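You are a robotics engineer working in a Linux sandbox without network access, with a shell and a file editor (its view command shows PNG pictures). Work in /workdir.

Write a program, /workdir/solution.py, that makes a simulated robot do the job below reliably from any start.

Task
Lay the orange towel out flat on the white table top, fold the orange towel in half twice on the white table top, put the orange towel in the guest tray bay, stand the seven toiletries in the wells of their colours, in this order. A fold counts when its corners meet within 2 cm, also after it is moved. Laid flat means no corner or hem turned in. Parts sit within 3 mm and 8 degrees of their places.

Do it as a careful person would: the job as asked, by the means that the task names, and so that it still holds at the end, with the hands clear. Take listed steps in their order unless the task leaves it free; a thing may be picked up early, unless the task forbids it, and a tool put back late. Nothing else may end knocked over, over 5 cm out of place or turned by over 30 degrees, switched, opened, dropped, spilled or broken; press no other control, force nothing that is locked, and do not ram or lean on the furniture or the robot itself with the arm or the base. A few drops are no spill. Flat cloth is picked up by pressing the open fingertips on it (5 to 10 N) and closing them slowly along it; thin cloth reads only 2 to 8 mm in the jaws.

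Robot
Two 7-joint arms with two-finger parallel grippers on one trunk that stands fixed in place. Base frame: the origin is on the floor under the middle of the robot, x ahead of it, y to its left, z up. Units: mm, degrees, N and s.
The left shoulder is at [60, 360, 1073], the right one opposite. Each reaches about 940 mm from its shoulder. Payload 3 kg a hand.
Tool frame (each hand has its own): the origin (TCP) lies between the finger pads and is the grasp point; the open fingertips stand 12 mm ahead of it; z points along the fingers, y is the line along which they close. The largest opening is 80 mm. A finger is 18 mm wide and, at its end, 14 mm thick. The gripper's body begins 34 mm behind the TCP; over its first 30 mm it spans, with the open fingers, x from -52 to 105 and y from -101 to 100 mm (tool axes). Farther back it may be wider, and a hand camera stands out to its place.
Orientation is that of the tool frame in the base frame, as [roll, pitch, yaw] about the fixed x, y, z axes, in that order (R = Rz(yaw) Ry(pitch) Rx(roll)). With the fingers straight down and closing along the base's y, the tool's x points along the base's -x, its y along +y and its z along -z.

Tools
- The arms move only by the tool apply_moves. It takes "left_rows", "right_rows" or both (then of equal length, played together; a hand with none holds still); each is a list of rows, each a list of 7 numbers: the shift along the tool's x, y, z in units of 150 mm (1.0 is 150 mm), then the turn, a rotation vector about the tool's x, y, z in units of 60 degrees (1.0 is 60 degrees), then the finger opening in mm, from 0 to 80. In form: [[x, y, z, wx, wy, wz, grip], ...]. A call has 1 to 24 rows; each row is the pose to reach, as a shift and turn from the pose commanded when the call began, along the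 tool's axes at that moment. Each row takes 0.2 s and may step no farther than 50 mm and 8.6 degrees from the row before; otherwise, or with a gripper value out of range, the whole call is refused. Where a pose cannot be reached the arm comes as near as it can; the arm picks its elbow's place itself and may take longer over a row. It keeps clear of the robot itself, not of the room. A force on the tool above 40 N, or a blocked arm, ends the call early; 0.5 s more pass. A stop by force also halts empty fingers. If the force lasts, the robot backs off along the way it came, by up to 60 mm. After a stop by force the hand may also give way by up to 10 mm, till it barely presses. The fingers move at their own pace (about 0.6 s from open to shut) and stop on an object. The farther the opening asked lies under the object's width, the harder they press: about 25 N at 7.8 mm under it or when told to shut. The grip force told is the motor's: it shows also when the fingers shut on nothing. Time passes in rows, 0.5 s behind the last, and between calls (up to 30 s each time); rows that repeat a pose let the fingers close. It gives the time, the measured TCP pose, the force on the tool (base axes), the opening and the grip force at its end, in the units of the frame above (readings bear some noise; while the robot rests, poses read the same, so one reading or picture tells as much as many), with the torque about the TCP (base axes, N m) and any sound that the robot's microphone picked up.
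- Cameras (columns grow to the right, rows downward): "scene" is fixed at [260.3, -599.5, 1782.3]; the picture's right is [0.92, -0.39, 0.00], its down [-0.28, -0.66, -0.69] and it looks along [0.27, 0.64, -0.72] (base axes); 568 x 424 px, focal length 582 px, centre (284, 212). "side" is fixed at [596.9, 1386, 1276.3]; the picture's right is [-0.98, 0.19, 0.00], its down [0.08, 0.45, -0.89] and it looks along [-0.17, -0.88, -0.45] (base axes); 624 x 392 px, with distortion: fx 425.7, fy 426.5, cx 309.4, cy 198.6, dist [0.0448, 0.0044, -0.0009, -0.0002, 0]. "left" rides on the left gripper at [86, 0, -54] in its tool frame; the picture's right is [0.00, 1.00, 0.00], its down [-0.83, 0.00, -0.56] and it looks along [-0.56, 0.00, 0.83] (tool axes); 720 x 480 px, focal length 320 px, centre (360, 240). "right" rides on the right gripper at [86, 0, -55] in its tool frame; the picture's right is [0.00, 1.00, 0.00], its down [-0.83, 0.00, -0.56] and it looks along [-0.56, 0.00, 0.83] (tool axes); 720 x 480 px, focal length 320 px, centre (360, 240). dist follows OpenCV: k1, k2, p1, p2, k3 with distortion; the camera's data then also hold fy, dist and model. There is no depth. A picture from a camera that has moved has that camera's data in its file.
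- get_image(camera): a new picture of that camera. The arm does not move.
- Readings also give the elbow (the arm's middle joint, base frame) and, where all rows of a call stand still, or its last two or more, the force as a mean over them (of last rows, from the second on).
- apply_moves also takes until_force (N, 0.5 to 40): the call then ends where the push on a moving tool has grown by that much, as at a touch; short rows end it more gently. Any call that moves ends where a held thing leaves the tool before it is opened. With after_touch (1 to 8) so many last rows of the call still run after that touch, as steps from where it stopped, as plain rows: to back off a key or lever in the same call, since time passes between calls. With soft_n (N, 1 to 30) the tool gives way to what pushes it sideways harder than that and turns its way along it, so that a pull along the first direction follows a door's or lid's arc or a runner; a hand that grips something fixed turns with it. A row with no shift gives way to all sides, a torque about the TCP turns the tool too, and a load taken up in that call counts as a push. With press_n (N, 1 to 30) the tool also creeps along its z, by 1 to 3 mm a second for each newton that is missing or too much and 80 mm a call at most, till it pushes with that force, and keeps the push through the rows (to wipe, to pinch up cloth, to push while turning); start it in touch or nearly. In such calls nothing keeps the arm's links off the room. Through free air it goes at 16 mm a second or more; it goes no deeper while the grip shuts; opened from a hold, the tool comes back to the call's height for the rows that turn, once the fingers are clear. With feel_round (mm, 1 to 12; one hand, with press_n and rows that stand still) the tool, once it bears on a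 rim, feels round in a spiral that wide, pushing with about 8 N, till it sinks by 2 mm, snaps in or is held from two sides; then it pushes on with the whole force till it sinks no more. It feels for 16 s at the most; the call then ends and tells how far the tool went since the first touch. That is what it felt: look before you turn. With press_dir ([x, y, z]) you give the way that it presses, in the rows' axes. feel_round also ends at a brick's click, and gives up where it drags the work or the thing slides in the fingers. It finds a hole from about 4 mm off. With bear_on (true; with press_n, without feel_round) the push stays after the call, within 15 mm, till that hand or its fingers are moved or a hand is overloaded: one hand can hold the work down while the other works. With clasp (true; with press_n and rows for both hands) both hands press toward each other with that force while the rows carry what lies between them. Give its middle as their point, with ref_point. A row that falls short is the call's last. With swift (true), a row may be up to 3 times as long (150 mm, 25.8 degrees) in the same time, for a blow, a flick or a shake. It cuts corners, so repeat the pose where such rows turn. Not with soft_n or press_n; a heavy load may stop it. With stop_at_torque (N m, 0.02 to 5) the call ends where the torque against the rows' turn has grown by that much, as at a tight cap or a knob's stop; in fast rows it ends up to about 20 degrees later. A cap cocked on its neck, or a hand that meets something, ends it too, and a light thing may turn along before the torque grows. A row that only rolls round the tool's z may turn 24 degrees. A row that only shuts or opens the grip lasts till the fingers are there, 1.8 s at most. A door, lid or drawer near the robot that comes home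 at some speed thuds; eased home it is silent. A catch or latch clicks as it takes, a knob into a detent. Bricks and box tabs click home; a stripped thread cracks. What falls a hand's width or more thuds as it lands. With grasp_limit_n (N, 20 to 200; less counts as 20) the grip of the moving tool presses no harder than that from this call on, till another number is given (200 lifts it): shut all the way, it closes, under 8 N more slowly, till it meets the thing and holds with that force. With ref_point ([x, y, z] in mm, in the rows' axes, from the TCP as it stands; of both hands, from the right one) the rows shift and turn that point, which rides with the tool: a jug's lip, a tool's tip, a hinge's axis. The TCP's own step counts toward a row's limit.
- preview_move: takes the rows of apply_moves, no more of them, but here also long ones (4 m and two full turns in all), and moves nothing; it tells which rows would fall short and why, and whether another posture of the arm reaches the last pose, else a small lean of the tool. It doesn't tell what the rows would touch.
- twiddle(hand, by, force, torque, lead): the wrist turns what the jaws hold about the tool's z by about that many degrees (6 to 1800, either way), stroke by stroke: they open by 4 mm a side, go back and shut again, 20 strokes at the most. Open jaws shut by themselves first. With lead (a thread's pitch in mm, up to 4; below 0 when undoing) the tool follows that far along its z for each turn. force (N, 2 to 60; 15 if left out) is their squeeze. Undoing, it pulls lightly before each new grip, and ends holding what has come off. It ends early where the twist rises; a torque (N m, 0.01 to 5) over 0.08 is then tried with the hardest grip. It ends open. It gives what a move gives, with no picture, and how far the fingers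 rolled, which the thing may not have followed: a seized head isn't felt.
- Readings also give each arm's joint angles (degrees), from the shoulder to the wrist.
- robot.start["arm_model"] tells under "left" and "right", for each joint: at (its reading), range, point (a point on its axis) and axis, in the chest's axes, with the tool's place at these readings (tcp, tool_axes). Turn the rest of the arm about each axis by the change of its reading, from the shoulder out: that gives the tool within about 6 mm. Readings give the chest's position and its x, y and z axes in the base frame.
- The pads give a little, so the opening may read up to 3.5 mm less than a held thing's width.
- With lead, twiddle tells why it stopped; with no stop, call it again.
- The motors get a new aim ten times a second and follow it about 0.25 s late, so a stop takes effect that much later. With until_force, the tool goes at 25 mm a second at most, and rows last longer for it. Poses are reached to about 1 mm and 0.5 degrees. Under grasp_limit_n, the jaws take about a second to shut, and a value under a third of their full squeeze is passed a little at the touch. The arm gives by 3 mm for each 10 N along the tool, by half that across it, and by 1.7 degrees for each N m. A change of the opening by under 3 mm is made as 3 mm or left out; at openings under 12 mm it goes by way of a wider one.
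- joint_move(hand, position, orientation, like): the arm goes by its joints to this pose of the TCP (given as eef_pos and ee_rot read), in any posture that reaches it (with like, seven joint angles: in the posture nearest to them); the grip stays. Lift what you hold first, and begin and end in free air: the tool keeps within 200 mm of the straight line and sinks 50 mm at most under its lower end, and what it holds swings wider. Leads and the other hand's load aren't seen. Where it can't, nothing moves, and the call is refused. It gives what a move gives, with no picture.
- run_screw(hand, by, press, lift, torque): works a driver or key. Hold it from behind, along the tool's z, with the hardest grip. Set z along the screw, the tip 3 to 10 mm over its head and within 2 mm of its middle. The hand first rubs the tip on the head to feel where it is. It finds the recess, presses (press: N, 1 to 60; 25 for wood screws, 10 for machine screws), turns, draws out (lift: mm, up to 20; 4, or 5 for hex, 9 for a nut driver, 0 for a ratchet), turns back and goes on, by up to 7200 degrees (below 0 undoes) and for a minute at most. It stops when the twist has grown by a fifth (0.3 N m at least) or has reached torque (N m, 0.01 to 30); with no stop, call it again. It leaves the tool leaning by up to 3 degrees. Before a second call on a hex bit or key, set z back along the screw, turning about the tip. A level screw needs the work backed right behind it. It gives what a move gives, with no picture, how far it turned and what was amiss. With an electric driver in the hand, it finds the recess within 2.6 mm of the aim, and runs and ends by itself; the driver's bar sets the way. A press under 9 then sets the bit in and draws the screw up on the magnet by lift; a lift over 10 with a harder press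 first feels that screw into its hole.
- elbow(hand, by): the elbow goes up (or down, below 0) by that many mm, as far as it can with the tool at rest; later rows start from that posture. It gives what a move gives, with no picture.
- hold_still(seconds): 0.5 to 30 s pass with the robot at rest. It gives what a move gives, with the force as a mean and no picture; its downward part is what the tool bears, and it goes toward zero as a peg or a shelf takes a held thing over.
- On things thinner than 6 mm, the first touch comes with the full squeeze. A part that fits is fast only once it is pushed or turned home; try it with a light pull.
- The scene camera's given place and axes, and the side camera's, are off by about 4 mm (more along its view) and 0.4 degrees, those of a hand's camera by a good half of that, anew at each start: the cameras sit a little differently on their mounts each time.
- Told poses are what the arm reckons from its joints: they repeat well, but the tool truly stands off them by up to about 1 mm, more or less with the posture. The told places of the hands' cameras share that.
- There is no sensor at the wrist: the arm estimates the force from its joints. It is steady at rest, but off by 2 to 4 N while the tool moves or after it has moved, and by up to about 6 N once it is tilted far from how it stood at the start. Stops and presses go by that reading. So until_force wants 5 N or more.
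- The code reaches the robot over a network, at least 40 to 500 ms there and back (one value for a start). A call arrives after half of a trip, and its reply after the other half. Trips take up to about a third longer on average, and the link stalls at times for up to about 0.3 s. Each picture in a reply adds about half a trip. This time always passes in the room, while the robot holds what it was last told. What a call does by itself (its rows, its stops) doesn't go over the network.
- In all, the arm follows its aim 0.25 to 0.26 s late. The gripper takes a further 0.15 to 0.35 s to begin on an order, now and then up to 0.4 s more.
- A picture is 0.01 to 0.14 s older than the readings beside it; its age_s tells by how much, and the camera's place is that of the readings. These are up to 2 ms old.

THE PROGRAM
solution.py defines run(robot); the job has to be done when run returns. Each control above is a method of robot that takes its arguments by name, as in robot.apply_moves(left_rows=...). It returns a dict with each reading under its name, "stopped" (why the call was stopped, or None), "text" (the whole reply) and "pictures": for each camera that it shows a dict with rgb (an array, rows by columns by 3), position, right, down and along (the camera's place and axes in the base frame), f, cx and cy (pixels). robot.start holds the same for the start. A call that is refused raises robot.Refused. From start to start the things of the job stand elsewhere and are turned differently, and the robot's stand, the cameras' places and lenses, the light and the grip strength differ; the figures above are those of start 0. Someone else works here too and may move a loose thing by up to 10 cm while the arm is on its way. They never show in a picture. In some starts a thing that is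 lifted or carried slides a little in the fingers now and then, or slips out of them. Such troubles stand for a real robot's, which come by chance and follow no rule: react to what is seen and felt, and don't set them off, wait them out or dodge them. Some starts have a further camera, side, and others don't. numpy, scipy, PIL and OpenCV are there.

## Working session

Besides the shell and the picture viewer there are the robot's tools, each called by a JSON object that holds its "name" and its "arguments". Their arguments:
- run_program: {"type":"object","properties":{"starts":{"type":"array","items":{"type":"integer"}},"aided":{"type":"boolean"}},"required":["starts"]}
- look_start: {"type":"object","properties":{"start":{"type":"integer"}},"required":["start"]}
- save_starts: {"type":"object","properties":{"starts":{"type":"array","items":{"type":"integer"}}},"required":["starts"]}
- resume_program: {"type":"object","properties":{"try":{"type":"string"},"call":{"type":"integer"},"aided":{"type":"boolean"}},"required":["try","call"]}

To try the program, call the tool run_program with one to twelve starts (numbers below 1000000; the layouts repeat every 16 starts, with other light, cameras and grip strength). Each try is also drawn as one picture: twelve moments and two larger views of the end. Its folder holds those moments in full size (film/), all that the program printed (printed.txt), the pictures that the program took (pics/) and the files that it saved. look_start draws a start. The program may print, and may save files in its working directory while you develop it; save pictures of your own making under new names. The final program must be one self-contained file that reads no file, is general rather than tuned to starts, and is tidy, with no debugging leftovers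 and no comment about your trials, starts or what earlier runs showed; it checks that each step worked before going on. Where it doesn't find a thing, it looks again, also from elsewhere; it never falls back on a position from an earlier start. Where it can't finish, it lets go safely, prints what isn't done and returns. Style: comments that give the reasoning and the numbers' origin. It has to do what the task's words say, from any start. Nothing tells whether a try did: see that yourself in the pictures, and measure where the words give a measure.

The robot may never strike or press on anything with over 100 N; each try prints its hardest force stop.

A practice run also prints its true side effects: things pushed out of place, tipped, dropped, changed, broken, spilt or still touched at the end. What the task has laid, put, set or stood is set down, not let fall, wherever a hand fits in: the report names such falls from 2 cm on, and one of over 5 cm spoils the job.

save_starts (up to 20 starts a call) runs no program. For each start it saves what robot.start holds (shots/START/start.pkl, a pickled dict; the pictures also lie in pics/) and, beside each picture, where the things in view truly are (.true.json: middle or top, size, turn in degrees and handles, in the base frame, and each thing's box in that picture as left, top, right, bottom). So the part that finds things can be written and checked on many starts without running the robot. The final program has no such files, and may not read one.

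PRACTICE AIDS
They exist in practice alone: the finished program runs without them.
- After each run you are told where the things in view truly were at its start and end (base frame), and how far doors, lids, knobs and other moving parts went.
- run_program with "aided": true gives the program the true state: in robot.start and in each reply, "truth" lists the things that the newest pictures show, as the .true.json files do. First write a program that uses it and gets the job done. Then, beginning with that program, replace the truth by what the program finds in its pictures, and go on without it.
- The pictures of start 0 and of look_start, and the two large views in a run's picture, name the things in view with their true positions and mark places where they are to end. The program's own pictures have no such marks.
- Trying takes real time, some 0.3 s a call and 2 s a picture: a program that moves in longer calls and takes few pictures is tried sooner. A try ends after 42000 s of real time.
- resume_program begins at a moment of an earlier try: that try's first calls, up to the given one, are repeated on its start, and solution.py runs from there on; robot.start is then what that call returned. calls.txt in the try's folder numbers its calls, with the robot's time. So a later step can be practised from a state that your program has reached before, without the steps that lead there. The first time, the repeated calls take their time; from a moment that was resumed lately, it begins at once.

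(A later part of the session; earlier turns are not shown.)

```bash
cd /workdir; cat p/b_see.py; cat dev.py
```

```text
# ---------------------------------------------------------------- pictures

# Hue range and least saturation of each colour, after balancing on the white table.
COLOURS = {'red': (-12, 8, .5), 'towel': (10, 29, .3), 'bamboo': (30, 50, .25), 'yellow': (41, 62, .66),
           'green': (110, 160, .35), 'pale blue': (185, 225, .13), 'blue': (212, 240, .5),
           'purple': (255, 295, .3), 'pink': (312, 347, .25)}


# The straight edges of a wide open finger's pad, in the tool frame, as fitted to hand camera pictures.
PAD_EDGES = (((6.5, 41.5, 12), (6.5, 51.3, 12)), ((6.5, 51.3, 12), (6.5, 51.3, -4.5)),
             ((6.5, 49.3, -4.5), (-9.8, 49.3, -4.5)), ((-9.8, 49.3, -4.5), (-9.8, 42, -4.5)))
PAD_SPAN = 50.


def in_camera(points):
    """Points of the tool frame along the camera's right, down and view."""
    c, s = heading(CAMERA_TILT)
    return (points - CAMERA) @ np.array([[0, 1, 0], [-c, 0, -s], [-s, 0, c]]).T


def box_corners(box):
    return np.array(list(itertools.product(*box)), float)


def finger_boxes(opening):
    """Tip and shank of both fingers as (x, y, z) ranges in the tool frame."""
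    half = opening / 2
    return [((-width, width), sorted((side * (half + inner), side * (half + outer))), along)
            for side in (-1, 1) for width, inner, outer, along in ((10, 0, 15, (-10, 12)), (12, 4, 27, (-34, -6)))]


class Picture:
    """A hand camera's picture, white-balanced, with the camera's geometry."""

    def __init__(self, shot, opening=80, mount=(0, 0, 0, 0)):
        told = np.array([shot['right'], shot['down'], shot['along']], float)
        self.position = shot['position'] + np.array(mount[:3]) @ told
        self.turn = Rotation.from_euler('z', mount[3] / PAD_SPAN).as_matrix() @ told
        self.focal, self.centre = shot['f'], np.array([shot['cx'], shot['cy']]) - .5
        rgb = shot['rgb'].astype(np.float32)
        # The brighter half of the nearly grey pixels is table top.
        some = rgb[::4, ::4].reshape(-1, 3)
        grey = some[some.min(1) >= min(.75, np.percentile(some.min(1) / (some.max(1) + 1), 90)) * (some.max(1) + 1)]
        self.rgb = rgb / np.median(grey[grey.max(1) >= np.median(grey.max(1))], 0)
        self.hue, self.saturation, self.value = cv2.split(
            cv2.cvtColor(cv2.GaussianBlur(self.rgb, (0, 0), .7), cv2.COLOR_RGB2HSV))
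        # The hand's own fingers hide a part; the margin is for the camera's uncertain mount.
        self.clear, self.blurred = np.ones(rgb.shape[:2], np.float32), {}
        for box in finger_boxes(opening):
            self.cover(self.clear, shot['position'] + in_camera(box_corners(box)) @ told, 5)

    def mount(self):
        """How the camera truly sits: its shift along its own axes, and its roll as a rise over PAD_SPAN.

        The mount is off by some millimetres, more than a well's play. The black pads of the wide open
        fingers are in every picture at a known place, so their outline tells the error.
        """
        share = np.linspace(.2, .8, 6)[:, None]
        edges = [in_camera((a + share * (b - a)) * [1, side, 1]) for side in (-1, 1) for a, b in np.array(PAD_EDGES)]
        light = np.log(self.rgb.mean(2) + .03)

        def score(p, image, width):
            roll = Rotation.from_euler('z', p[3] / PAD_SPAN).as_matrix()
            d = (np.array(edges) - p[:3]) @ roll.T
            uv = self.centre + self.focal * d[..., :2] / d[..., 2:]
            out = (uv[:, -1] - uv[:, 0])[:, None, ::-1] * [1, -1] * np.repeat([-1, 1], len(PAD_EDGES))[:, None, None]
            out *= width / np.linalg.norm(out, axis=-1, keepdims=True)
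            inside, outside = (ndimage.map_coordinates(image, (uv + k * out).T[::-1], order=1) for k in (-1, 1))
            return np.mean(np.tanh((outside - inside) / 1.5))

        coarse, fine = (cv2.GaussianBlur(light, (0, 0), blur) for blur in (2.5, 1.))
        shifts = np.arange(-6, 7, 1.5)
        p = max(itertools.product(shifts, shifts, (-6, -3, 0, 3, 6), [0]), key=lambda q: score(np.array(q), coarse, 3))
        p = climb(lambda q: score(q, coarse, 3), np.array(p), 1.)[0]
        return climb(lambda q: score(q, fine, 1), p, .4)[0]

    def project(self, points):
        d = (np.asarray(points, float) - self.position) @ self.turn.T
        return self.centre + self.focal * d[..., :2] / np.maximum(d[..., 2:], 1e-3)

    def cover(self, image, points, margin):
        """Sets the outline of a convex body, and a margin in pixels round it, to zero."""
        hull = cv2.convexHull(np.clip(self.project(points), -5000, 5000).round().astype(np.int32))
        cv2.fillConvexPoly(image, hull, 0)
        cv2.polylines(image, [hull], True, 0, 2 * margin + 1)

    def slopes(self, blur):
        """The products xx, xy and yy of the colours' slopes along columns and rows, blurred by some pixels."""
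        if blur not in self.blurred:
            smooth = cv2.GaussianBlur(np.sqrt(self.rgb), (0, 0), 1.)
            x, y = (cv2.Sobel(smooth, -1, *order, scale=1 / 8) for order in ((1, 0), (0, 1)))
            products = np.stack([(x * x).sum(2), (x * y).sum(2), (y * y).sum(2)], -1) * self.clear[..., None]
            self.blurred[blur] = cv2.GaussianBlur(products, (0, 0), blur) if blur else products
        return self.blurred[blur]

    def colour(self, name):
        if name == 'white':
            return ((self.saturation < .17) & (self.value > .3)).astype(np.float32)
        low, high, saturation = COLOURS[name]
        inside = ((self.hue - low) % 360 < high - low) & (self.saturation > saturation) & (self.value > .12)
        return inside.astype(np.float32)

    def sample(self, image, points):
        """The image's values at a two-dimensional array of points in space; zero outside the picture."""
        uv = self.project(points).astype(np.float32)
        if len(uv) > 30000:     # OpenCV takes no longer arrays
            return np.concatenate([self.sample(image, part) for part in np.array_split(points, 2)])
        return cv2.remap(image, uv[..., 0], uv[..., 1], cv2.INTER_LINEAR)


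def grid(xs, ys, z):
    x, y = np.meshgrid(xs, ys, indexing='ij')
    return np.stack([x, y, np.full(x.shape, float(z))], -1)


def largest(mask):
    labels, count = ndimage.label(mask)
    return labels == 1 + np.argmax(np.bincount(labels.ravel())[1:]) if count else mask


def ring(radius, count=16):
    return radius * heading(np.arange(count) * 360 / count).T


def raised(xy, z):
    return np.concatenate([xy, np.broadcast_to(z, xy.shape[:-1])[..., None]], -1)


def climb(score, start, step):
    """The nearest maximum of a function of a few lengths."""
    simplex = np.vstack([start, start + step * np.eye(len(start))])
    best = optimize.minimize(lambda p: -score(p), start, method='Nelder-Mead',
                             options=dict(initial_simplex=simplex, xatol=.05, fatol=1e-4))
    return best.x, -best.fun


# ---------------------------------------------------------------- table and tray

def table_edge(pictures, axis, start, sign, across):
    """The first straight, long drop in whiteness met going from `start` along an axis; None if unseen."""
    along = start + sign * np.arange(0, 900., 2)
    points = grid(along, np.arange(*across, 4.), TABLE)
    points = points if axis == 0 else points[..., [1, 0, 2]]
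    drops = []
    for picture in pictures:
        white = picture.sample(picture.rgb.min(2), points)
        seen = picture.sample(picture.clear, points) > .99
        drops.append(np.ma.masked_array(1 - white[3:] / (white[:-3] + .01), ~(seen[3:] & seen[:-3])))
    drops = np.ma.concatenate(drops, axis=1)
    drop = np.where(drops.count(1) > 20, np.ma.median(drops, axis=1).filled(0), 0)
    found = np.nonzero((drop > .15) & (drop == ndimage.maximum_filter1d(drop, 7)))[0]
    return along[found[0]] + 3 * sign if len(found) else None


class Tray:
    """The tray's place. Its u axis runs along the row of wells, and v from the wells to the bay.

    Sizes as measured on the tray: 330 x 290 outside, 26 high, floors 6 thick; the bay is 314 x 210;
    the wells share the bay's length evenly, and each has a 30 x 17 colour patch beside it.
    """
    HALF = np.array([165., 145.])
    RIM, FLOOR = TABLE + 26, TABLE + 6
    BAY, BAY_HALF = np.array([0., 32.]), np.array([157., 105.])
    ROW = (np.arange(7) - 3) * 314 / 7
    WELL, PATCH, PATCH_HALF = -118.6, -86.5, np.array([15., 8.5])

    def __init__(self, centre, angle, order=None):
        self.centre, self.angle, self.order = np.array(centre, float), angle, order

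    def point(self, uv):
        u = heading(self.angle)
        return self.centre + np.asarray(uv, float) @ np.array([u, normal(u)])

    def local(self, xy):
        u = heading(self.angle)
        return (np.asarray(xy, float) - self.centre) @ np.array([u, normal(u)]).T

    def outline(self):
        return self.point(box_corners(zip(-self.HALF, self.HALF)))

    def well(self, name):
        return self.point([self.ROW[self.order.index(name)], self.WELL])

    def seat(self, name):
        return raised(self.well(name), self.FLOOR)

    def patch(self, index, scale=1.):
        """Points that fill the colour patch of a well."""
        inside = grid(np.linspace(-1, 1, 5), np.linspace(-1, 1, 4), 0)[..., :2] * self.PATCH_HALF * scale
        return raised(self.point(inside + [self.ROW[index], self.PATCH]), self.RIM)

    @classmethod
    def find(cls, picture):
        """From a picture that shows most of the tray: its outline, then the side that has the patches."""
        points = grid(np.arange(150, 1100., 2), picture.position[1] + np.arange(-700, 700., 2), cls.RIM)
        labels, count = ndimage.label(ndimage.binary_opening(picture.sample(picture.colour('bamboo'), points) > .5))
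        masks = [picture.colour(name) for name in BOTTLES]
        for label in range(1, count + 1):
            blob = points[labels == label][:, :2].astype(np.float32)
            if len(blob) * 4 < 30000:
                continue
            centre, size, angle = cv2.minAreaRect(blob)
            if np.abs(np.sort(size) - np.sort(2 * cls.HALF)).max() > 45:
                continue
            for quarter, shift in itertools.product(range(4), (0, -8, 8)):
                tray = cls(centre, wrap(angle + 90 * quarter))
                tray.centre = tray.point([0, shift])
                match = np.array([[picture.sample(mask, tray.patch(i, .6)).mean() for mask in masks] for i in range(7)])
                wells, names = optimize.linear_sum_assignment(-match)
                if np.sum(match[wells, names] > .5) >= 6:
                    tray.order = [list(BOTTLES)[i] for i in names]
                    return tray.refined(picture, 14)
        return None

    def refined(self, picture, reach=6, focus=None, ignore=1.):
        """The tray shifted and turned so that the rims of its wells and patches lie on the picture's edges.

        With a focus (a well's name) what lies near that well counts most. The result's `match` is
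        about 0.5 to 0.85 for a true fit, and under 0.3 if the tray isn't there.
        """
        spots, across = [], []
        for u, name in zip(self.ROW, self.order):
            spots.append([u, self.WELL] + ring(BOTTLES[name].radius + 1, 20))
            across.append(ring(1, 20))
            for side in ring(1, 4).round():
                spots.append([u, self.PATCH] + (side + np.linspace(-.7, .7, 5)[:, None] * normal(side)) * self.PATCH_HALF)
                across.append(np.tile(side, (5, 1)))
        spots, across = np.vstack(spots), np.vstack(across)
        pivot = np.array([self.ROW[self.order.index(focus)] if focus else 0, self.WELL])
        weight = np.exp(-(spots[:, 0] - pivot[0]) ** 2 / (2 * 50 ** 2)) if focus else 1
        pixel = norm(picture.position - raised(self.point(pivot), self.RIM)) / picture.focal
        image, clear = np.log(picture.rgb + .05), picture.clear * ignore

        def moved(p):       # p: shift of the pivot along u and v and, but with a focus, of a point 135 along the row across it
            tray = Tray(self.centre, self.angle + np.degrees(sum(p[2:]) / 135), self.order)
            tray.centre += self.point(pivot + p[:2]) - tray.point(pivot)
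            return tray

        def score(p, blurred, width):
            points = raised(moved(p).point(spots + np.array([-width, width])[:, None, None] * across), self.RIM)
            seen = picture.sample(clear, points).min(0) * weight
            contrast = np.linalg.norm(np.diff(picture.sample(blurred, points), axis=0)[0], axis=-1)
            return np.sum(seen * np.tanh(contrast / .6)) / max(seen.sum(), 25 if focus else 80)

        # Blurred, the soft edge of a shadow can pass for a rim, so several rough fits are compared on the sharp picture.
        coarse, fine = (cv2.GaussianBlur(image, (0, 0), blur) for blur in (1.5 / pixel, max(.8, .6 / pixel)))
        shifts = grid(*[np.arange(-reach, reach + 1, 2.)] * 2, 0)[..., :2 if focus else 3]
        rough = np.apply_along_axis(score, 2, shifts, coarse, 2.5)
        peaks = rough == ndimage.maximum_filter(rough, 3)
        starts = [climb(lambda q: score(q, coarse, 2.5), p, 2.)[0] for p in shifts[peaks][np.argsort(-rough[peaks])[:3]]]
        p, match = max((climb(lambda q: score(q, fine, max(1.2 * pixel, .8)), p, .7) for p in starts), key=operator.itemgetter(1))
        tray = moved(p)
        tray.match = match
        return tray


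WELL_DEPTH = Tray.RIM - Tray.FLOOR


# ---------------------------------------------------------------- bottles

UP = np.array([0, 0, 1.])
SCORE = operator.itemgetter(2)     # of a sighting: (foot, axis, score)
FAINT_EDGE = .006       # slope per pixel just above the cameras' grain


class Bottle:
    """A toiletry: a cylinder with a cap, 15 high, on a bevelled shoulder. Sizes as measured in pictures.

    Its place is given by `foot`, the middle of its bottom, and `axis`, the unit vector toward its cap.
    """

    def __init__(self, name, diameter, height, cap):
        self.name, self.radius, self.height, self.cap = name, diameter / 2, height, cap / 2
        self.shoulder = height - (15 if cap < diameter - 4 else 0)

    def body(self, foot, axis=UP):
        """Points all over the surface."""
        levels = [(self.radius, along) for along in np.linspace(0, self.shoulder + 3, 7)]
        levels += [(radius, self.height + 3) for radius in (self.cap, self.cap / 3)]
        points = np.vstack([raised(ring(radius, 12), along) for radius, along in levels])
        return foot + Rotation.align_vectors([axis], [UP])[0].apply(points)

    def surface(self, eye, feet, axes, spots):
        """Points and directions on the bottle for each place, as the eye faces it.

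        Each spot is (radius, height, angle from the side that faces the eye, runs along the axis).
        """
        radius, along, angle, straight = np.array(spots, float).T
        to_eye = eye - feet
        near = to_eye - np.sum(to_eye * axes, -1, keepdims=True) * axes
        distance = np.linalg.norm(near, axis=-1, keepdims=True) + 1e-6
        near /= distance
        # From close by, the silhouette lies a little short of a right angle from the near side.
        angle = np.radians(angle) - straight * np.sign(angle) * np.arcsin(np.minimum(radius / distance, 1))
        near, side, axes = near[:, None], np.cross(axes, near)[:, None], np.broadcast_to(axes, feet.shape)[:, None]
        c, s = np.cos(angle)[..., None], np.sin(angle)[..., None]
        points = feet[:, None] + along[:, None] * axes + radius[:, None] * (c * near + s * side)
        return points, np.where(straight[:, None] > 0, axes, c * side - s * near)

    def edges(self, low, high, lying=False):
        """The spots on the bottle's edges between two heights: bevelled foot, sides, the cap's base, sides and top.

        Seen from the side, as when it lies, the bevels at both ends add to the bottle's length.
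        """
        foot, base, top = np.array([1.5, self.shoulder, self.height]) + lying * np.array([-1, 2, 2.5])
        spots = [(self.radius, foot, angle, 0) for angle in np.linspace(-70, 70, 9)]
        spots += [(self.radius, along, angle, 1) for along in np.linspace(4, base - 6, 7) for angle in (-90, 90)]
        spots += [(self.cap, top, angle, 0) for angle in (range(-75, 90, 25) if lying else range(-165, 180, 30))]
        if self.shoulder < self.height:
            spots += [(self.cap + .5, base, angle, 0) for angle in np.linspace(-60, 60, 5)]
            spots += [(self.cap, top - down, angle, 1) for down in (3, 6, 9, 12)[:2 + 2 * lying] for angle in (-90, 90)]
        elif lying:     # the jar's lid is as wide as its body; only the seam tells the ends apart
            spots += [(self.radius, self.height - 12, angle, 0) for angle in np.linspace(-60, 60, 7)]
        return [spot for spot in spots if low <= spot[1] <= high]

    def match(self, picture, feet, axes, blur, span=(0, 99)):
        """For each place, how well the edges lie along the picture's, up to 1. Without blur: how sharply."""
        points, along = self.surface(picture.position, feet, axes, self.edges(*span, abs(axes[0, 2]) < .5))
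        dx, dy = np.moveaxis(picture.project(points + along) - picture.project(points), -1, 0)
        xx, xy, yy = np.moveaxis(picture.sample(picture.slopes(blur), points), -1, 0)
        across = np.maximum(xx * dy ** 2 - 2 * xy * dx * dy + yy * dx ** 2, 0) / (dx ** 2 + dy ** 2 + 1e-9)
        return np.mean((2 * across - xx - yy) / (xx + yy + FAINT_EDGE ** 2) if blur else across ** .25, axis=1)

    def refined(self, picture, foot, axis, span):
        """The place shifted along the table, and swung if the bottle lies, till it fits best; and a score."""
        lying = abs(axis[2]) < .5

        def place(p):
            swung = unit(axis + np.cross(UP, axis) * p[-1] * lying / self.height)
            return (foot + [p[0], p[1], 0])[None], swung[None]

        p, score = climb(lambda q: self.match(picture, *place(q), 1., span)[0], np.zeros(2 + lying), 1.)
        feet, axes = place(climb(lambda q: self.match(picture, *place(q), 0, span)[0], p, .5)[0])
        return feet[0], axes[0], score

    def find(self, picture, feet, axes=UP, ignore=1., span=(0, 99)):
        """The best of the places at which the cap has the right colour: (foot, axis, score up to 1)."""
        axes = np.broadcast_to(axes, feet.shape)
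        mask = picture.colour(self.name) * picture.clear * ignore
        keep = picture.sample(mask, (feet + (self.height - 5) * axes)[:, None])[:, 0] > .5
        if keep.any():
            cap = [(self.cap * .8, self.height - down, angle, 0) for down in (1, 6, 12) for angle in (-50, 0, 50)]
            keep[keep] = picture.sample(mask, self.surface(picture.position, feet[keep], axes[keep], cap)[0]).mean(1) > .7
        if not keep.any():
            return feet[0], axes[0], 0.
        feet, axes = feet[keep], axes[keep]
        rough = self.match(picture, feet, axes, 2., span)
        some = np.argsort(rough)[-300:]
        best = some[np.argmax(rough[some] + 2 * self.match(picture, feet[some], axes[some], .7, span))]
        return self.refined(picture, feet[best], axes[best], span)

    def find_lying(self, picture, places, ignore):
        """As find, for the bottle lying with its cap over one of the places, where the picture has an edge nearby."""
        caps = places + self.radius * UP
        energy = picture.slopes(4.)[..., ::2].sum(2)
        edgy = picture.colour(self.name) * picture.clear * ignore * (energy > 2.5 * np.median(energy))
        caps = caps[picture.sample(edgy, caps[:, None])[:, 0] > .5]
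        caps = caps[::1 + len(caps) // 3000]
        if not len(caps):
            return places[0], UP, 0.
        axes = np.tile(raised(ring(1, 36), 0), (len(caps), 1))
        foot, axis, _ = self.find(picture, np.repeat(caps, 36, axis=0) - (self.height - 5) * axes, axes, ignore)
        return self.fit_lying(picture, foot, axis)

    def fit_lying(self, picture, foot, axis, ways=(1, -1)):
        """The long sides of a lying bottle fit well also when shifted or reversed, so its ends are searched for."""
        along, across, turn = box_corners((np.arange(-24, 25, 1.5), np.arange(-9, 10, 1.5), np.arange(-12, 13, 4))).T
        middles = foot + np.outer(along + self.height / 2, axis) + np.outer(across, np.cross(UP, axis))
        axes = raised(heading(bearing(axis) + turn).T, 0)
        return max((self.find(picture, middles - way * self.height / 2 * axes, way * axes) for way in ways), key=SCORE)

    def held_foot(self, picture, expected):
        """Where the foot of the held bottle is, if it is at the expected height; and a score.

        The rims of the label and of the well run alongside the foot's edge, which is the outermost
        one that has no wood on its inner side.
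        """
        near = raised(unit((picture.position - expected)[:2]), 0)
        feet = expected + np.outer(np.arange(8, -8, -.5), near)
        wood = (np.abs(picture.hue - 33) < 20) & (picture.saturation > .2) & (picture.colour(self.name) < .5)
        inner = self.surface(picture.position, feet, UP, [(self.radius - 2, 1.5, a, 0) for a in range(-30, 31, 10)])[0]
        score = self.match(picture, feet, UP[None], .7, (0, 2)) * (1 - picture.sample(wood.astype(np.float32), inner).mean(1))
        foot = feet[np.argmax((score > .8 * score.max()) & (score == ndimage.maximum_filter1d(score, 5)))]
        foot, _, score = self.refined(picture, foot, UP, (0, 20))
        return foot, score


BOTTLES = {bottle.name: bottle for bottle in (
    Bottle('red', 34, 47, 33), Bottle('blue', 32, 71, 25), Bottle('pink', 32, 71, 25), Bottle('white', 28, 75.5, 20.5),
    Bottle('yellow', 28, 81, 21), Bottle('green', 28, 81, 21), Bottle('purple', 25, 86, 18))}
import json,cv2,numpy as np,pickle,glob,os
def load(f):
    d=json.load(open(f[:-4]+'.json')); d={k:(np.array(v) if isinstance(v,list) else v) for k,v in d.items()}
    d['rgb']=cv2.imread(f)[:,:,::-1].copy(); return d
def things(s):
    T={}
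    for f in glob.glob(f'shots/{s}/pics/*.true.json'):
        for t in json.load(open(f))['things']: T[t['name']]=t
    return T
def proj(p,X):
    d=np.asarray(X,float)-p['position']; z=d@p['along']
    return np.stack([p['cx']+p['f']*(d@p['right'])/z,p['cy']+p['f']*(d@p['down'])/z],-1)
def ortho(p,x0,x1,y0,y1,z=743,s=1.):
    X,Y=np.meshgrid(np.arange(x0,x1,s),np.arange(y0,y1,s),indexing='ij')
    uv=proj(p,np.stack([X,Y,np.full(X.shape,z)],-1)).astype(np.float32)-.5
    return cv2.remap(p['rgb'],uv[...,0],uv[...,1],cv2.INTER_CUBIC)
def pic_of(run,call):
    import re
    calls=[int(m.group(1)) for m in re.finditer(r'^\[(\d+)\] get_i',open(run+'/log.txt').read(),re.M)]
    pics=[f for f in sorted(glob.glob(run+'/pics/*.png'),key=lambda f:int(os.path.basename(f).split('_')[0])) if not os.path.basename(f).startswith('000')]
    return pics[len(pics)-len(calls)+calls.index(call)]
def draw(o,pts=(),label=''):
    im=np.ascontiguousarray(np.clip(o.rgb*200,0,255).astype(np.uint8)[...,::-1])
    f=lambda p: tuple((np.array(p[:2])-o.origin)[::-1].round().astype(int).tolist())
    for k in o.corners:
        cv2.circle(im,f(k.point),6,(0,255,0),1); cv2.putText(im,'%.0f/%.1f'%(k.angle,k.bend),f(k.point),0,.5,(255,0,0))
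    for q in pts: cv2.circle(im,f(q),2,(255,0,255),-1)
    return im
```

```bash
cd /workdir; cat p/f_towel.py
```

```text
# ---------------------------------------------------------------- laying out and folding the towel

TIP = 12.           # the fingertips stand this far ahead of the TCP
LEAST_GAP = 2.3     # one layer reads about 4 between the fingers; under this they hold nothing
FOUR_LAYERS = 10.6  # four layers read 11 to 13, three read 8 to 10
CHEAPEST = operator.itemgetter(0)


def directions(corners):
    """Unit vectors along the towel, to the left, and across it, away from the robot."""
    along = unit(corners[2] + corners[3] - corners[0] - corners[1])
    return along, -normal(along)


class Folder:
    """Lays the towel out, folds it and puts it in the bay.

    The heap is opened step by step. Dragged by one corner, the towel becomes a kite, which shows the
    opposite corner or a long hem. Hung from its diagonal and laid down, it always has a long hem on
    top. Hung from a long hem and laid down, it is flat, or will be after a second pass.
    """

    def __init__(self, room, stocker):
        self.room, self.arms, self.stocker = room, room.arms, stocker
        self.centre = np.array([room.near + 210, room.tray.outline()[:, 1].max() + 310])     # where to look for it
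        self.used = []          # places where a pinch failed, or where the fingers last let go

    # ---- looking

    def look(self, hand='left', height=430, layers=1):
        """The outline of the whole towel from straight above; the slight pitch keeps the fingers out of the way."""
        room, outline = self.room, None
        for shift in ((0, 0), (0, 0), (0, 0), (0, -250), (150, 250), (0, -600)):
            spot = self.centre + (0 if outline else np.array(shift))
            hand = hand if spot[1] > -120 else 'right'
            with contextlib.suppress(Trouble):
                outline = Outline(self.arms.look(hand, spot, height, 8), room, TABLE + LAYER * layers)
                self.centre, height = outline.centre, min(height + 50, 520)
                if outline.whole and norm(outline.centre - spot) < 110:
                    break
        if outline is None:
            raise Trouble('the towel was not found')
        # A heap is up to 85 high, and its height goes with how little of the table it covers.
        room.cloth = raised(outline.points[::401], TABLE + np.clip(24 / (outline.area * layers), 20, 85))
        show(outline)
        return outline

    def find_corners(self, picture, expected, layers=1):
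        """Where these corners are in a close picture; None if one of them is missing."""
        outline = Outline(picture, self.room, TABLE + LAYER * layers)
        show(outline, expected)
        points = [corner.point for corner in outline.corners if abs(corner.angle - 90) < 30]
        found = np.array([min(points, key=lambda point: norm(point - place), default=place + 99) for place in expected])
        log('   corner', expected, found - expected)
        return found if np.linalg.norm(found - expected, axis=1).max() < 32 else None

    def confirm(self, picture, expected, layers=1):
        found = self.find_corners(picture, expected, layers)
        if found is None:
            raise Trouble('the towel is not where it was')
        return found

    def find_end(self, picture, end, inward, layers):
        """The two corners of an end of the folded towel, from a close picture.

        The layers seldom end exactly together, so lines are fitted to the outermost of them.
        """
        outline = Outline(picture, self.room, TABLE + LAYER * layers)
        frame = np.array([unit(end[1] - end[0]), inward])
        u, v = np.linalg.solve(frame.T, (outline.contour - end.mean(0)).T)
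        hem = (np.abs(u) < 50) & (np.abs(v) < 35)
        if hem.sum() > 90:
            line = np.polyfit(u[hem], v[hem], 1)
            sides = u[np.abs(v - line[1] - 24) < 16]
            if abs(np.ptp(sides) - WIDTH / 2) < 25:
                found = end.mean(0) + [[u, np.polyval(line, u)] for u in (sides.min(), sides.max())] @ frame
                show(outline, found); log('   end', found.round().tolist(), (found - end).round().tolist())
                return found
        raise Trouble('the towel is not where it was')

    @staticmethod
    def rectangle(outline, width, length, slack, skew):
        """The outline's corners, anticlockwise from the near right one, if it is a rectangle of this size."""
        points = np.array([corner.point for corner in outline.corners if abs(corner.angle - 90) < skew and corner.bend < skew / 4])
        if len(points) != 4:
            return None
        points = np.roll(points, -np.argmin(points.sum(1)), axis=0)
        sides = np.linalg.norm(np.roll(points, -1, axis=0) - points, axis=1)
        log('   sides', sides, 'area', outline.area)
        spare = outline.area * WIDTH * LENGTH - width * length
        return points if np.abs(sides - [width, length] * 2).max() < slack and abs(spare) < slack * length else None

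    # ---- the place of work

    def clear_site(self):
        """Chooses where to lay the towel out: within both arms' reach, and with the fewest bottles to move aside."""
        room = self.room

        def in_the_way(site):
            return [name for name, (foot, _) in room.loose.items() if room.crowds(foot[:2], site)]

        def cost(site):
            far_right = stretch('right', pitched([*site + [WIDTH - 12, 22], TABLE + 15], 90, 0, 0))
            near_left = stretch('left', pitched([*site + [12, LENGTH - 22], TABLE + 15], -90, 0, 0))
            return (max(far_right - 695, 0) + 8 * max(262 - near_left, 0) + 30 * len(in_the_way(site))
                    + norm(site - [room.near + 65, room.left - 85 - LENGTH]) / 20)

        room.site = min(grid(room.near + np.arange(35, 200, 10), np.arange(
            room.tray.outline()[:, 1].max() + 35, room.left - 35 - LENGTH, 10), 0)[..., :2].reshape(-1, 2), key=cost)
        log('site', room.site, in_the_way(room.site))
        for _ in range(6):
            if not in_the_way(room.site):
                return
            try:
                self.stocker.shift(in_the_way(room.site))
            except Trouble as trouble:
                log('TROUBLE', trouble)
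                self.stocker.recover()
                room.scan()

    # ---- pinching

    def pinch_pose(self, hand, corner, hem, inward, turns=(0,)):
        """(cost, pose) for a pinch across the hem that runs from a corner, or turned by one of `turns`.

        One finger lands on the cloth and the other just outside it, where it pushes the hem up. This is
        surer than a pinch on the cloth alone, over which the fingers may slide.
        """
        room, best, opening = self.room, (np.inf, None), 50
        across = normal(hem) * np.sign(normal(hem) @ inward)
        point, obstacles = corner + 22 * hem + (opening / 2 - 13) * across, room.obstacles(cloth=False)
        if point[0] < room.near + 18 or point[1] > room.left - 18:
            return best
        for turn, pitch in itertools.product(turns, (0, -10, 8, -20, -30, -40)):
            cost = abs(wrap(2 * turn)) / 16 + abs(turn) / 60 + abs(pitch) / 8
            yaw = wrap(bearing(hem) + turn * np.sign(normal(hem) @ inward), middle_yaw(hand, point))
            if cost >= best[0] or abs(yaw - middle_yaw(hand, point)) > 145:
                continue
            pose = pitched([*point, room.floor(point) + .5 + LAYER], yaw, pitch, opening)
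            pose[:3] -= TIP * axes(pose)[:, 2] - 9 * abs(np.sin(np.radians(pitch))) * UP    # 9: half a finger's width
            if all(in_reach(hand, lifted(pose, by)) for by in (0, 25)):
                space = room.clearance(pose, obstacles)
                if space > 5:
                    best = min(best, (cost + max(20 - space, 0) / 4, pose), key=CHEAPEST)
        return best

    def corner_pinch(self, hand, corner, turns):
        return min((self.pinch_pose(hand, corner.point, hem, corner.inward, turns) for hem in corner.sides), key=CHEAPEST)

    def hover(self, poses):
        """Brings the hands over these poses, at travel height."""
        arms, ways = self.arms, {}
        for hand, pose in poses.items():
            arms.unwind(hand)
            over = lifted(pose, TRAVEL - pose[2])
            over[4:6] = over[4:6] if in_reach(hand, over) else least_lean(hand, over)
            ways[hand] = arms.withdrawn(hand) + [over, over]
        arms.move(ways)
        for hand in poses:
            arms.sync(hand)

    def pinch(self, poses):
        """Presses the fingertips on the cloth and closes them slowly along it, one hand after the other."""
        arms = self.arms
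        self.used += [pose[:2] for pose in poses.values()]
        arms.move({hand: [lifted(pose, by) for by in (70, 35, 20, 14)] for hand, pose in poses.items()})
        for hand, pose in poses.items():
            closing = [dict(grip=grip) for grip in (*np.linspace(pose[6], 13, 5)[1:], 0, 0)]
            # The way ends 1 over the bare table, on which pressed fingers would judder.
            if arms.go(hand, lifted(pose, -2.5), step=4, until_force=6) or arms.measured(hand)[2] > pose[2] - 1.4:
                arms.go(hand, {}, {}, {}, press_n=7)
                arms.go(hand, *closing, press_n=7)
            else:       # astride a narrow tip
                arms.go(hand, *closing)
            if arms.gap(hand) < LEAST_GAP:
                raise Trouble('the fingers missed the towel')

    def check_hold(self, *hands, layers=1):
        if any(self.arms.gap(hand) < LEAST_GAP * layers for hand in hands):
            raise Trouble('the towel slipped from the fingers')

    def let_go(self, *hands, opening=25):
        """Opens a little, so that the fingers don't push the cloth about, and draws them out upward."""
        poses = {hand: self.arms.pose[hand] for hand in hands}
        self.used = [pose[:2] for pose in poses.values()]
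        self.arms.move({hand: [lifted(pose, by, opening) for by in (0, 25, 85)] for hand, pose in poses.items()})

    def worn(self, point):
        return any(norm(point - place) < 60 for place in self.used)

    def recover(self):
        """Lets the towel down onto the table if it is still held."""
        arms, used = self.arms, self.used
        holding = [hand for hand in HANDS if arms.pose[hand][6] < 10]
        if holding:
            with contextlib.suppress(Trouble):
                arms.move({hand: [dict(xy=np.minimum(arms.pose[hand][:2], [np.inf, self.room.left - 70]),
                                       z=min(arms.pose[hand][2], TABLE + 45))] for hand in holding}, 30)
            self.let_go(*holding)
            self.used += used

    # ---- laying out

    def lay(self, span, way):
        """Hangs the towel between both hands and lays it down, away from the robot (way 1) or toward it (-1).

        The free edge touches down at the site's side, and the hands then sink as fast as they advance.
        """
        site = self.room.site
        start, middle = site[0] + WIDTH * (way < 0), min(site[1] + LENGTH / 2, self.room.left - span / 2 - 65)

        def sweep(marks, step):
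            self.arms.move({hand: [dict(xy=(start + way * x, middle + SIDE[hand] * span / 2), z=TABLE + z, yaw=-90 * SIDE[hand])
                                   for x, z in marks] for hand in HANDS}, step)

        self.arms.move({hand: [dict(z=TABLE + 60)] for hand in HANDS})
        sweep([(120, 190), (-10, 320), (-40, 305)], 45)
        sweep([(-35, 282), (10, 255), (245, 50), (270, 35)], 30)
        self.let_go(*HANDS)
        self.centre = site + [WIDTH / 2, LENGTH / 2]

    def spread(self, outline):
        """Lays the towel out from a long hem, if one can be seen and taken at both ends."""
        best = np.inf, None, None
        for left, right in itertools.permutations(outline.corners, 2):
            length, along = norm(left.point - right.point), unit(left.point - right.point)
            if not 425 < length < 515 or along[1] < .3:
                continue
            edge, inward, poses = outline.edge(right.point, left.point), left.inward + right.inward, {}
            cost = 40 * (1 - edge) + abs(length - LENGTH) / 8
            for hand, corner in zip(HANDS, (left, right)):
                effort, poses[hand] = self.pinch_pose(hand, corner.point, -SIDE[hand] * along, inward, (0, -10, 15, 30, 45, 65, 90))
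                cost += effort + corner.bend + abs(corner.angle - 90) / 10 + 5 * self.worn(corner.point)
            log('   pair', left.point, right.point, 'edge', edge, 'cost', cost)
            if edge > .8 and cost < best[0]:
                best = cost, poses, np.sign(normal(along) @ inward)     # laid the way it lay, the hem falls flat
        _, poses, way = best
        if poses:
            self.hover(poses)
            self.pinch(poses)
            self.lay(min(LENGTH - 47, norm((poses['left'] - poses['right'])[:2]) + 25), way)
        return bool(poses)

    def drag_out(self, outline):
        """Lifts the towel by the corner that stands out most, and drags it along the table into a kite."""
        arms, room = self.arms, self.room
        options = [(np.inf, None)]
        for corner in outline.corners:
            effort, pose = self.corner_pinch('left', corner, (0, 20, 45, 180))
            options.append((4 * effort + 2 * corner.bend + 40 * self.worn(corner.point) - norm(corner.point - outline.centre), pose))
        pose = min(options, key=CHEAPEST)[1]
        if pose is None:
            raise Trouble('no corner of the towel can be taken')
        self.hover({'left': pose})
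        self.pinch({'left': pose})
        # The diagonal is 560 long, so at 560 over the table the tip just hangs clear.
        foot = np.array([room.site[0] + 130, max(room.site[1] - 70, room.tray.outline()[:, 1].max() + 75)])
        head = np.array([room.site[0] + 190, min(foot[1] + 560, room.left - 15)])
        along = unit(head - foot)
        arms.go('left', dict(z=TABLE + 150), dict(xy=foot + 170 * along, z=TABLE + 560, yaw=-90), *[dict(xy=foot)] * 5)
        arms.go('left', dict(xy=foot + 90 * along, z=TABLE + 500), dict(xy=head - 30 * along, z=TABLE + 50), dict(xy=head, z=TABLE + 38))
        self.check_hold('left')
        self.centre = (foot + head) / 2
        return Outline(arms.look('right', foot + 190 * along, 420, 8), room)

    def open_kite(self, kite):
        """The right hand takes the far end of a long hem or of the diagonal, and both lay the towel down again."""
        head, options = self.arms.pose['left'][:2], [(np.inf, None)]
        show(kite)
        for corner in kite.corners:
            length, along = norm(head - corner.point), unit(head - corner.point)
            if length < 410:
                continue
            is_hem = length < 485 and max(side @ along for side in corner.sides) > .95 and kite.edge(corner.point, head) > .8
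            if is_hem:
                cost, pose = self.pinch_pose('right', corner.point, along, corner.inward, (0, -10, 15, 30, 45, 65, 90))
                span, way = LENGTH - 47, np.sign(normal(along) @ corner.inward)
            else:
                cost, pose = self.corner_pinch('right', corner, (0, 20, 45))
                cost, span, way = cost + 6 + max(520 - length, 0) / 8, 490, -1
            cost += corner.bend + abs(corner.angle - 90) / 5
            log('   kite', corner.point, length, is_hem, cost)
            options.append((cost, pose, min(span, length + 5), way))
        _, pose, *how = min(options, key=CHEAPEST)
        if pose is None:
            raise Trouble('the kite shows no second corner')
        self.hover({'right': pose})
        self.pinch({'right': pose})
        self.lay(*how)

    def shake_out(self, outline):
        """Undoes folds: takes the top layer alone, lets the rest fall away from it, and lays it all on the site."""
        arms, site = self.arms, self.room.site
        hand = 'left' if outline.centre[1] > site[1] + 60 else 'right'
        depth = ndimage.distance_transform_edt(outline.mask)[outline.mask]
        spots = outline.points[depth > min(42, depth.max() - 5)][::97]
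        # A folded towel has its own corners at its far side, toward the site's right edge.
        for spot in sorted(spots, key=lambda spot: .3 * abs(spot[1] - site[1]) - spot[0] + 100 * self.worn(spot)):
            pose = min((self.pinch_pose(hand, spot - 22 * hem - 12 * normal(hem), hem, normal(hem), (0, 180))
                        for hem in np.eye(2)), key=CHEAPEST)[1]
            if pose is not None:
                break
        else:
            raise Trouble('the towel cannot be reached')
        self.hover({hand: pose})
        self.pinch({hand: pose})
        start, self.centre = site + [70, 60], site + [140, 170]
        arms.go(hand, dict(z=TABLE + 250), dict(xy=(start[0], pose[1]), z=TABLE + 600, yaw=0), *[dict(xy=start)] * 4)
        self.check_hold(hand)
        arms.go(hand, dict(xy=site + [210, 280], z=TABLE + 50))
        self.let_go(hand)

    def lay_flat(self, folded):
        """Returns the flat towel's corners."""
        widest, vain = (1, 2) if folded else (0, 0)       # the most it has covered, and the passes since
        for attempt in range(14):
            try:
                outline = self.look()
                corners = self.rectangle(outline, WIDTH, LENGTH, 12, 13 + attempt / 2)
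                if corners is not None and self.near_pinches(corners):
                    log('FLAT', SPY[0].truth.get('orange towel', {}).get('lies_open'))
                    return corners
                widest, vain = (outline.area, 0) if outline.area > widest + .03 else (widest, vain + 1)
                if vain > 2 and outline.area < .7:
                    self.shake_out(outline)
                    widest = 0
                elif not self.spread(outline):
                    self.open_kite(self.drag_out(outline))
            except Trouble as trouble:
                log('TROUBLE', trouble)
                self.recover()
        raise Trouble('the towel could not be laid flat')

    # ---- folding

    def near_pinches(self, corners):
        """The poses in which the hands take the flat towel's near corners, if it lies well for folding."""
        along, across = directions(corners)
        poses = {hand: self.pinch_pose(hand, corner, -SIDE[hand] * along, across)[1] for hand, corner in zip(HANDS, corners[[3, 0]])}
        if abs(along[0]) < .2 and all(pose is not None for pose in poses.values()):
            return poses
        return None

    def fold_lengthwise(self, corners):
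        """Both hands take the near corners over to the far ones. Returns the strip's corners."""
        arms, poses = self.arms, self.near_pinches(corners)
        along, across = directions(corners)
        self.hover(poses)
        for hand, corner in zip(HANDS, corners[[3, 0]]):
            poses[hand][:2] += self.confirm(arms.picture(hand), [corner])[0] - corner
        self.pinch(poses)
        goals = corners[[2, 1]] - 19 * across       # the pinches draw the towel toward them by this much

        def sweep(marks, step):
            line = unit(goals[0] - goals[1])
            arms.move({hand: [dict(xy=goals.mean(0) + short * normal(line) + (SPAN / 2 * SIDE[hand] - P['shear']) * line, z=TABLE + z,
                                   yaw=poses[hand][3]) for short, z in marks] for hand in HANDS}, step)
            self.check_hold(*HANDS)

        # The arc stays within the half width, so that the lying half is not pulled along.
        sweep([(270, 45), (200, 110), (140, 130), (140, 130)], 30)
        goals = np.array([self.confirm(arms.picture(hand), [goal])[0] for hand, goal in zip(HANDS, goals)])
        goals[1] += P['right'] * across
        sweep([(90, 95), (44, 50), (34, 38)], 25)       # the hem falls forward by 34 when it is let go
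        self.let_go(*HANDS)
        self.centre = goals.mean(0) - WIDTH / 4 * across
        return self.folded(self.look(height=380, layers=4), WIDTH / 2, LENGTH)

    @staticmethod
    def folded(outline, width, length):
        """The corners of the box round the folded towel, anticlockwise from the near right one."""
        points = cv2.boxPoints(cv2.minAreaRect(outline.contour.astype(np.float32))).astype(float)
        points = points[np.argsort(wrap(bearing((points - points.mean(0)).T)))]
        sides = np.linalg.norm(points[1:3] - points[:2], axis=1)
        fill = outline.area * WIDTH * LENGTH / sides.prod()
        log('   sides', sides, 'fill', fill)
        if np.abs(sides - [width + 8, length + 4]).max() > 22 or fill < .85:
            raise Trouble('a fold went wrong')
        return points

    @staticmethod
    def astride(tip, inward, yaw, opening, step):
        """The pose that has one fingertip at `tip`, on the cloth, and the other one beside it and lower by `step`."""
        lean = np.degrees(np.arcsin(step / (max(opening, 36) + 14)))       # a fingertip is 14 thick
        c, s = heading(lean)
        return np.array([*(tip[:2] - (TIP * s + opening / 2 * c) * inward), tip[2] + TIP * c - opening / 2 * s, yaw,
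                         *(lean * inward), opening])

    def scoop(self, hand, end, inward, offset, bite, layers):
        """Takes all the layers at an end of the folded towel, `offset` from its far corner, `bite` deep.

        The inner finger holds the cloth down and stays where it is, so that the layers are not rubbed apart.
        The outer one slides along the table and pushes the hems up.
        """
        arms, step, opening = self.arms, P['step%d' % layers], bite + 16

        def pose(opening):
            tip = raised(end[1] + offset * unit(end[0] - end[1]) + bite * inward, TABLE + step - P['push%d' % layers])
            return self.astride(tip, inward, wrap(2 * bearing(normal(inward))) / 2, opening, step)

        self.hover({hand: pose(opening)})
        end = self.find_end(arms.picture(hand), end, inward, layers + 1)
        arms.go(hand, *[lifted(pose(opening), by + P['push%d' % layers]) for by in (73, 38, 18, 10, 6, 4)])     # ever more slowly
        shut = lifted(pose(5 * layers), 0, 0)
        for _ in range(3):      # the finger may catch on the table; the hand then backs off a little and can go on
            with contextlib.suppress(Trouble):
                gap = min(arms.gap(hand), opening)
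                arms.go(hand, *[lifted(pose(gap), by) for by in np.linspace(P['push%d' % layers] + 2, 0, 4)], *map(pose, np.arange(gap - 4, 5 * layers, -4)))
                break
        arms.go(hand, shut, shut, shut)
        self.check_hold(hand, layers=layers)

    def set_down(self, hand, tip, inward, opening, step):
        """The reverse of scooping: one finger stays on the cloth while the other one lets the hems down."""
        arms, yaw = self.arms, self.arms.pose[hand][3]
        arms.go(hand, lifted(self.astride(tip, inward, yaw, arms.gap(hand), step), 0, 0), step=20)
        arms.go(hand, *[self.astride(tip, inward, yaw, grip, step) for grip in np.linspace(arms.gap(hand) + 8, opening, 6)])
        self.let_go(hand, opening=opening)

    def fold_across(self, corners):
        """The left hand takes the strip's left end over to its right end. Returns the packet's corners."""
        arms, (along, across) = self.arms, directions(corners)
        offset, bite = P['off2'], P['bite2']
        self.scoop('left', corners[[3, 2]], -along, offset, bite, 2)
        start = arms.pose['left'][:2]
        arms.go('left', dict(xy=start - 15 * along, z=TABLE + 50), dict(xy=start - 105 * along, z=TABLE + 145), step=30)
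        end = self.find_end(arms.look('right', corners[:2].mean(0), 250), corners[:2], along, 3)
        arms.go('right', dict(xy=end[0] - 320 * along, z=TABLE + 250))
        # The towel's own corners are all on the far side, so that is where the ends have to meet.
        goal = end[1] - (offset - P['wide']) * across + (bite + P['short']) * along
        arms.go('left', *[dict(xy=goal + short * along, z=TABLE + z) for short, z in ((185, 175), (75, 115), (8, 50))], step=30)
        self.check_hold('left', layers=2)
        self.set_down('left', raised(goal, TABLE + P['z2']), along, bite + 16, 3)
        self.centre = end.mean(0) + LENGTH / 4 * along
        return self.folded(self.look('right', 300, 6), WIDTH / 2, LENGTH / 2)

    # ---- the bay

    def carry(self, corners):
        """Takes the packet by its open end, which keeps its corners together, and lays it in the bay."""
        arms, room, inward = self.arms, self.room, directions(corners)[0]
        offset, bite = P['off4'], P['bite4']
        room.find_tray()
        self.scoop('right', corners[:2], inward, offset, bite, 4)
        here = arms.pose['right'][:2]
        arms.go('right', dict(xy=here + 10 * inward, z=TABLE + 60, lean=15 * inward),
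                dict(xy=here + 50 * inward, z=TABLE + 140, lean=10 * inward), dict(xy=here + 90 * inward, z=TABLE + 260), step=30)
        out = heading(room.tray.angle) * np.sign(heading(room.tray.angle)[0])
        bay = room.tray.point(Tray.BAY) + (WIDTH / 4 - offset - 5) * normal(out)
        # The way leads along the table's near side, where no bottles stand.
        arms.go('right', dict(xy=(bay[0] - 100, here[1]), z=TABLE + 270, yaw=bearing(out) + 90), dict(xy=bay - 100 * out), step=30)
        arms.go('right', *[dict(xy=bay + x * out, z=TABLE + z) for x, z in ((-140, 225), (-100, 185), (20, 95), (42, 75))], step=20)
        whole = arms.gap('right') > FOUR_LAYERS
        # The corners hang some 25 under the fingers; touching the floor before the hems have unrolled would curl them.
        self.set_down('right', raised(bay + P['end4'] * out, Tray.FLOOR + P['z4']), -out, bite + 8, 0)
        self.centre = bay
        if not whole:
            raise Trouble('a layer slipped from the fingers')
        outline = self.look('right', 300, 7)
        self.folded(outline, LENGTH / 2, WIDTH / 2)
        log('   over rim', (np.abs(room.tray.local(outline.contour) - Tray.BAY) - Tray.BAY_HALF).max(0))
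        if np.max(np.abs(room.tray.local(outline.contour) - Tray.BAY) - Tray.BAY_HALF) > 8:
            raise Trouble('the towel lies on the rim of the bay')

    def run(self):
        """A fold can't be mended, so after any mishap the towel is laid out anew."""
        for attempt in range(5):
            try:
                self.look()
                self.clear_site()
                self.carry(self.fold_across(self.fold_lengthwise(self.lay_flat(folded=attempt > 0))))
                self.room.site, self.room.bay_top = None, Tray.FLOOR + 6 * LAYER
                return
            except Trouble as trouble:
                print(f'Starting over, since {trouble}.'); log('TROUBLE', trouble)
                self.recover()
        raise Trouble('the towel is not lying folded in the bay')


# ---------------------------------------------------------------- the job

def run(robot):
    room = Room(Arms(robot))
    stocker = Stocker(room)
    try:
        room.survey()
        for worker in (Folder(room, stocker), stocker):
            try:
                worker.run()
            except Trouble as trouble:
                print(f'Not done: {trouble}.')
                with contextlib.suppress(Trouble):
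                    worker.recover()
    except Trouble as trouble:
        print(f'Nothing is done: {trouble}.')
    for hand in HANDS:
        with contextlib.suppress(Trouble):
            room.arms.park(hand)


SPAN = 422
P = dict(push2=3, push4=3.5, step2=5.5, step4=12.5, off2=55, bite2=42, short=-2, wide=2, right=6, z2=22, shear=5, off4=55, bite4=54, z4=58, end4=56)
```

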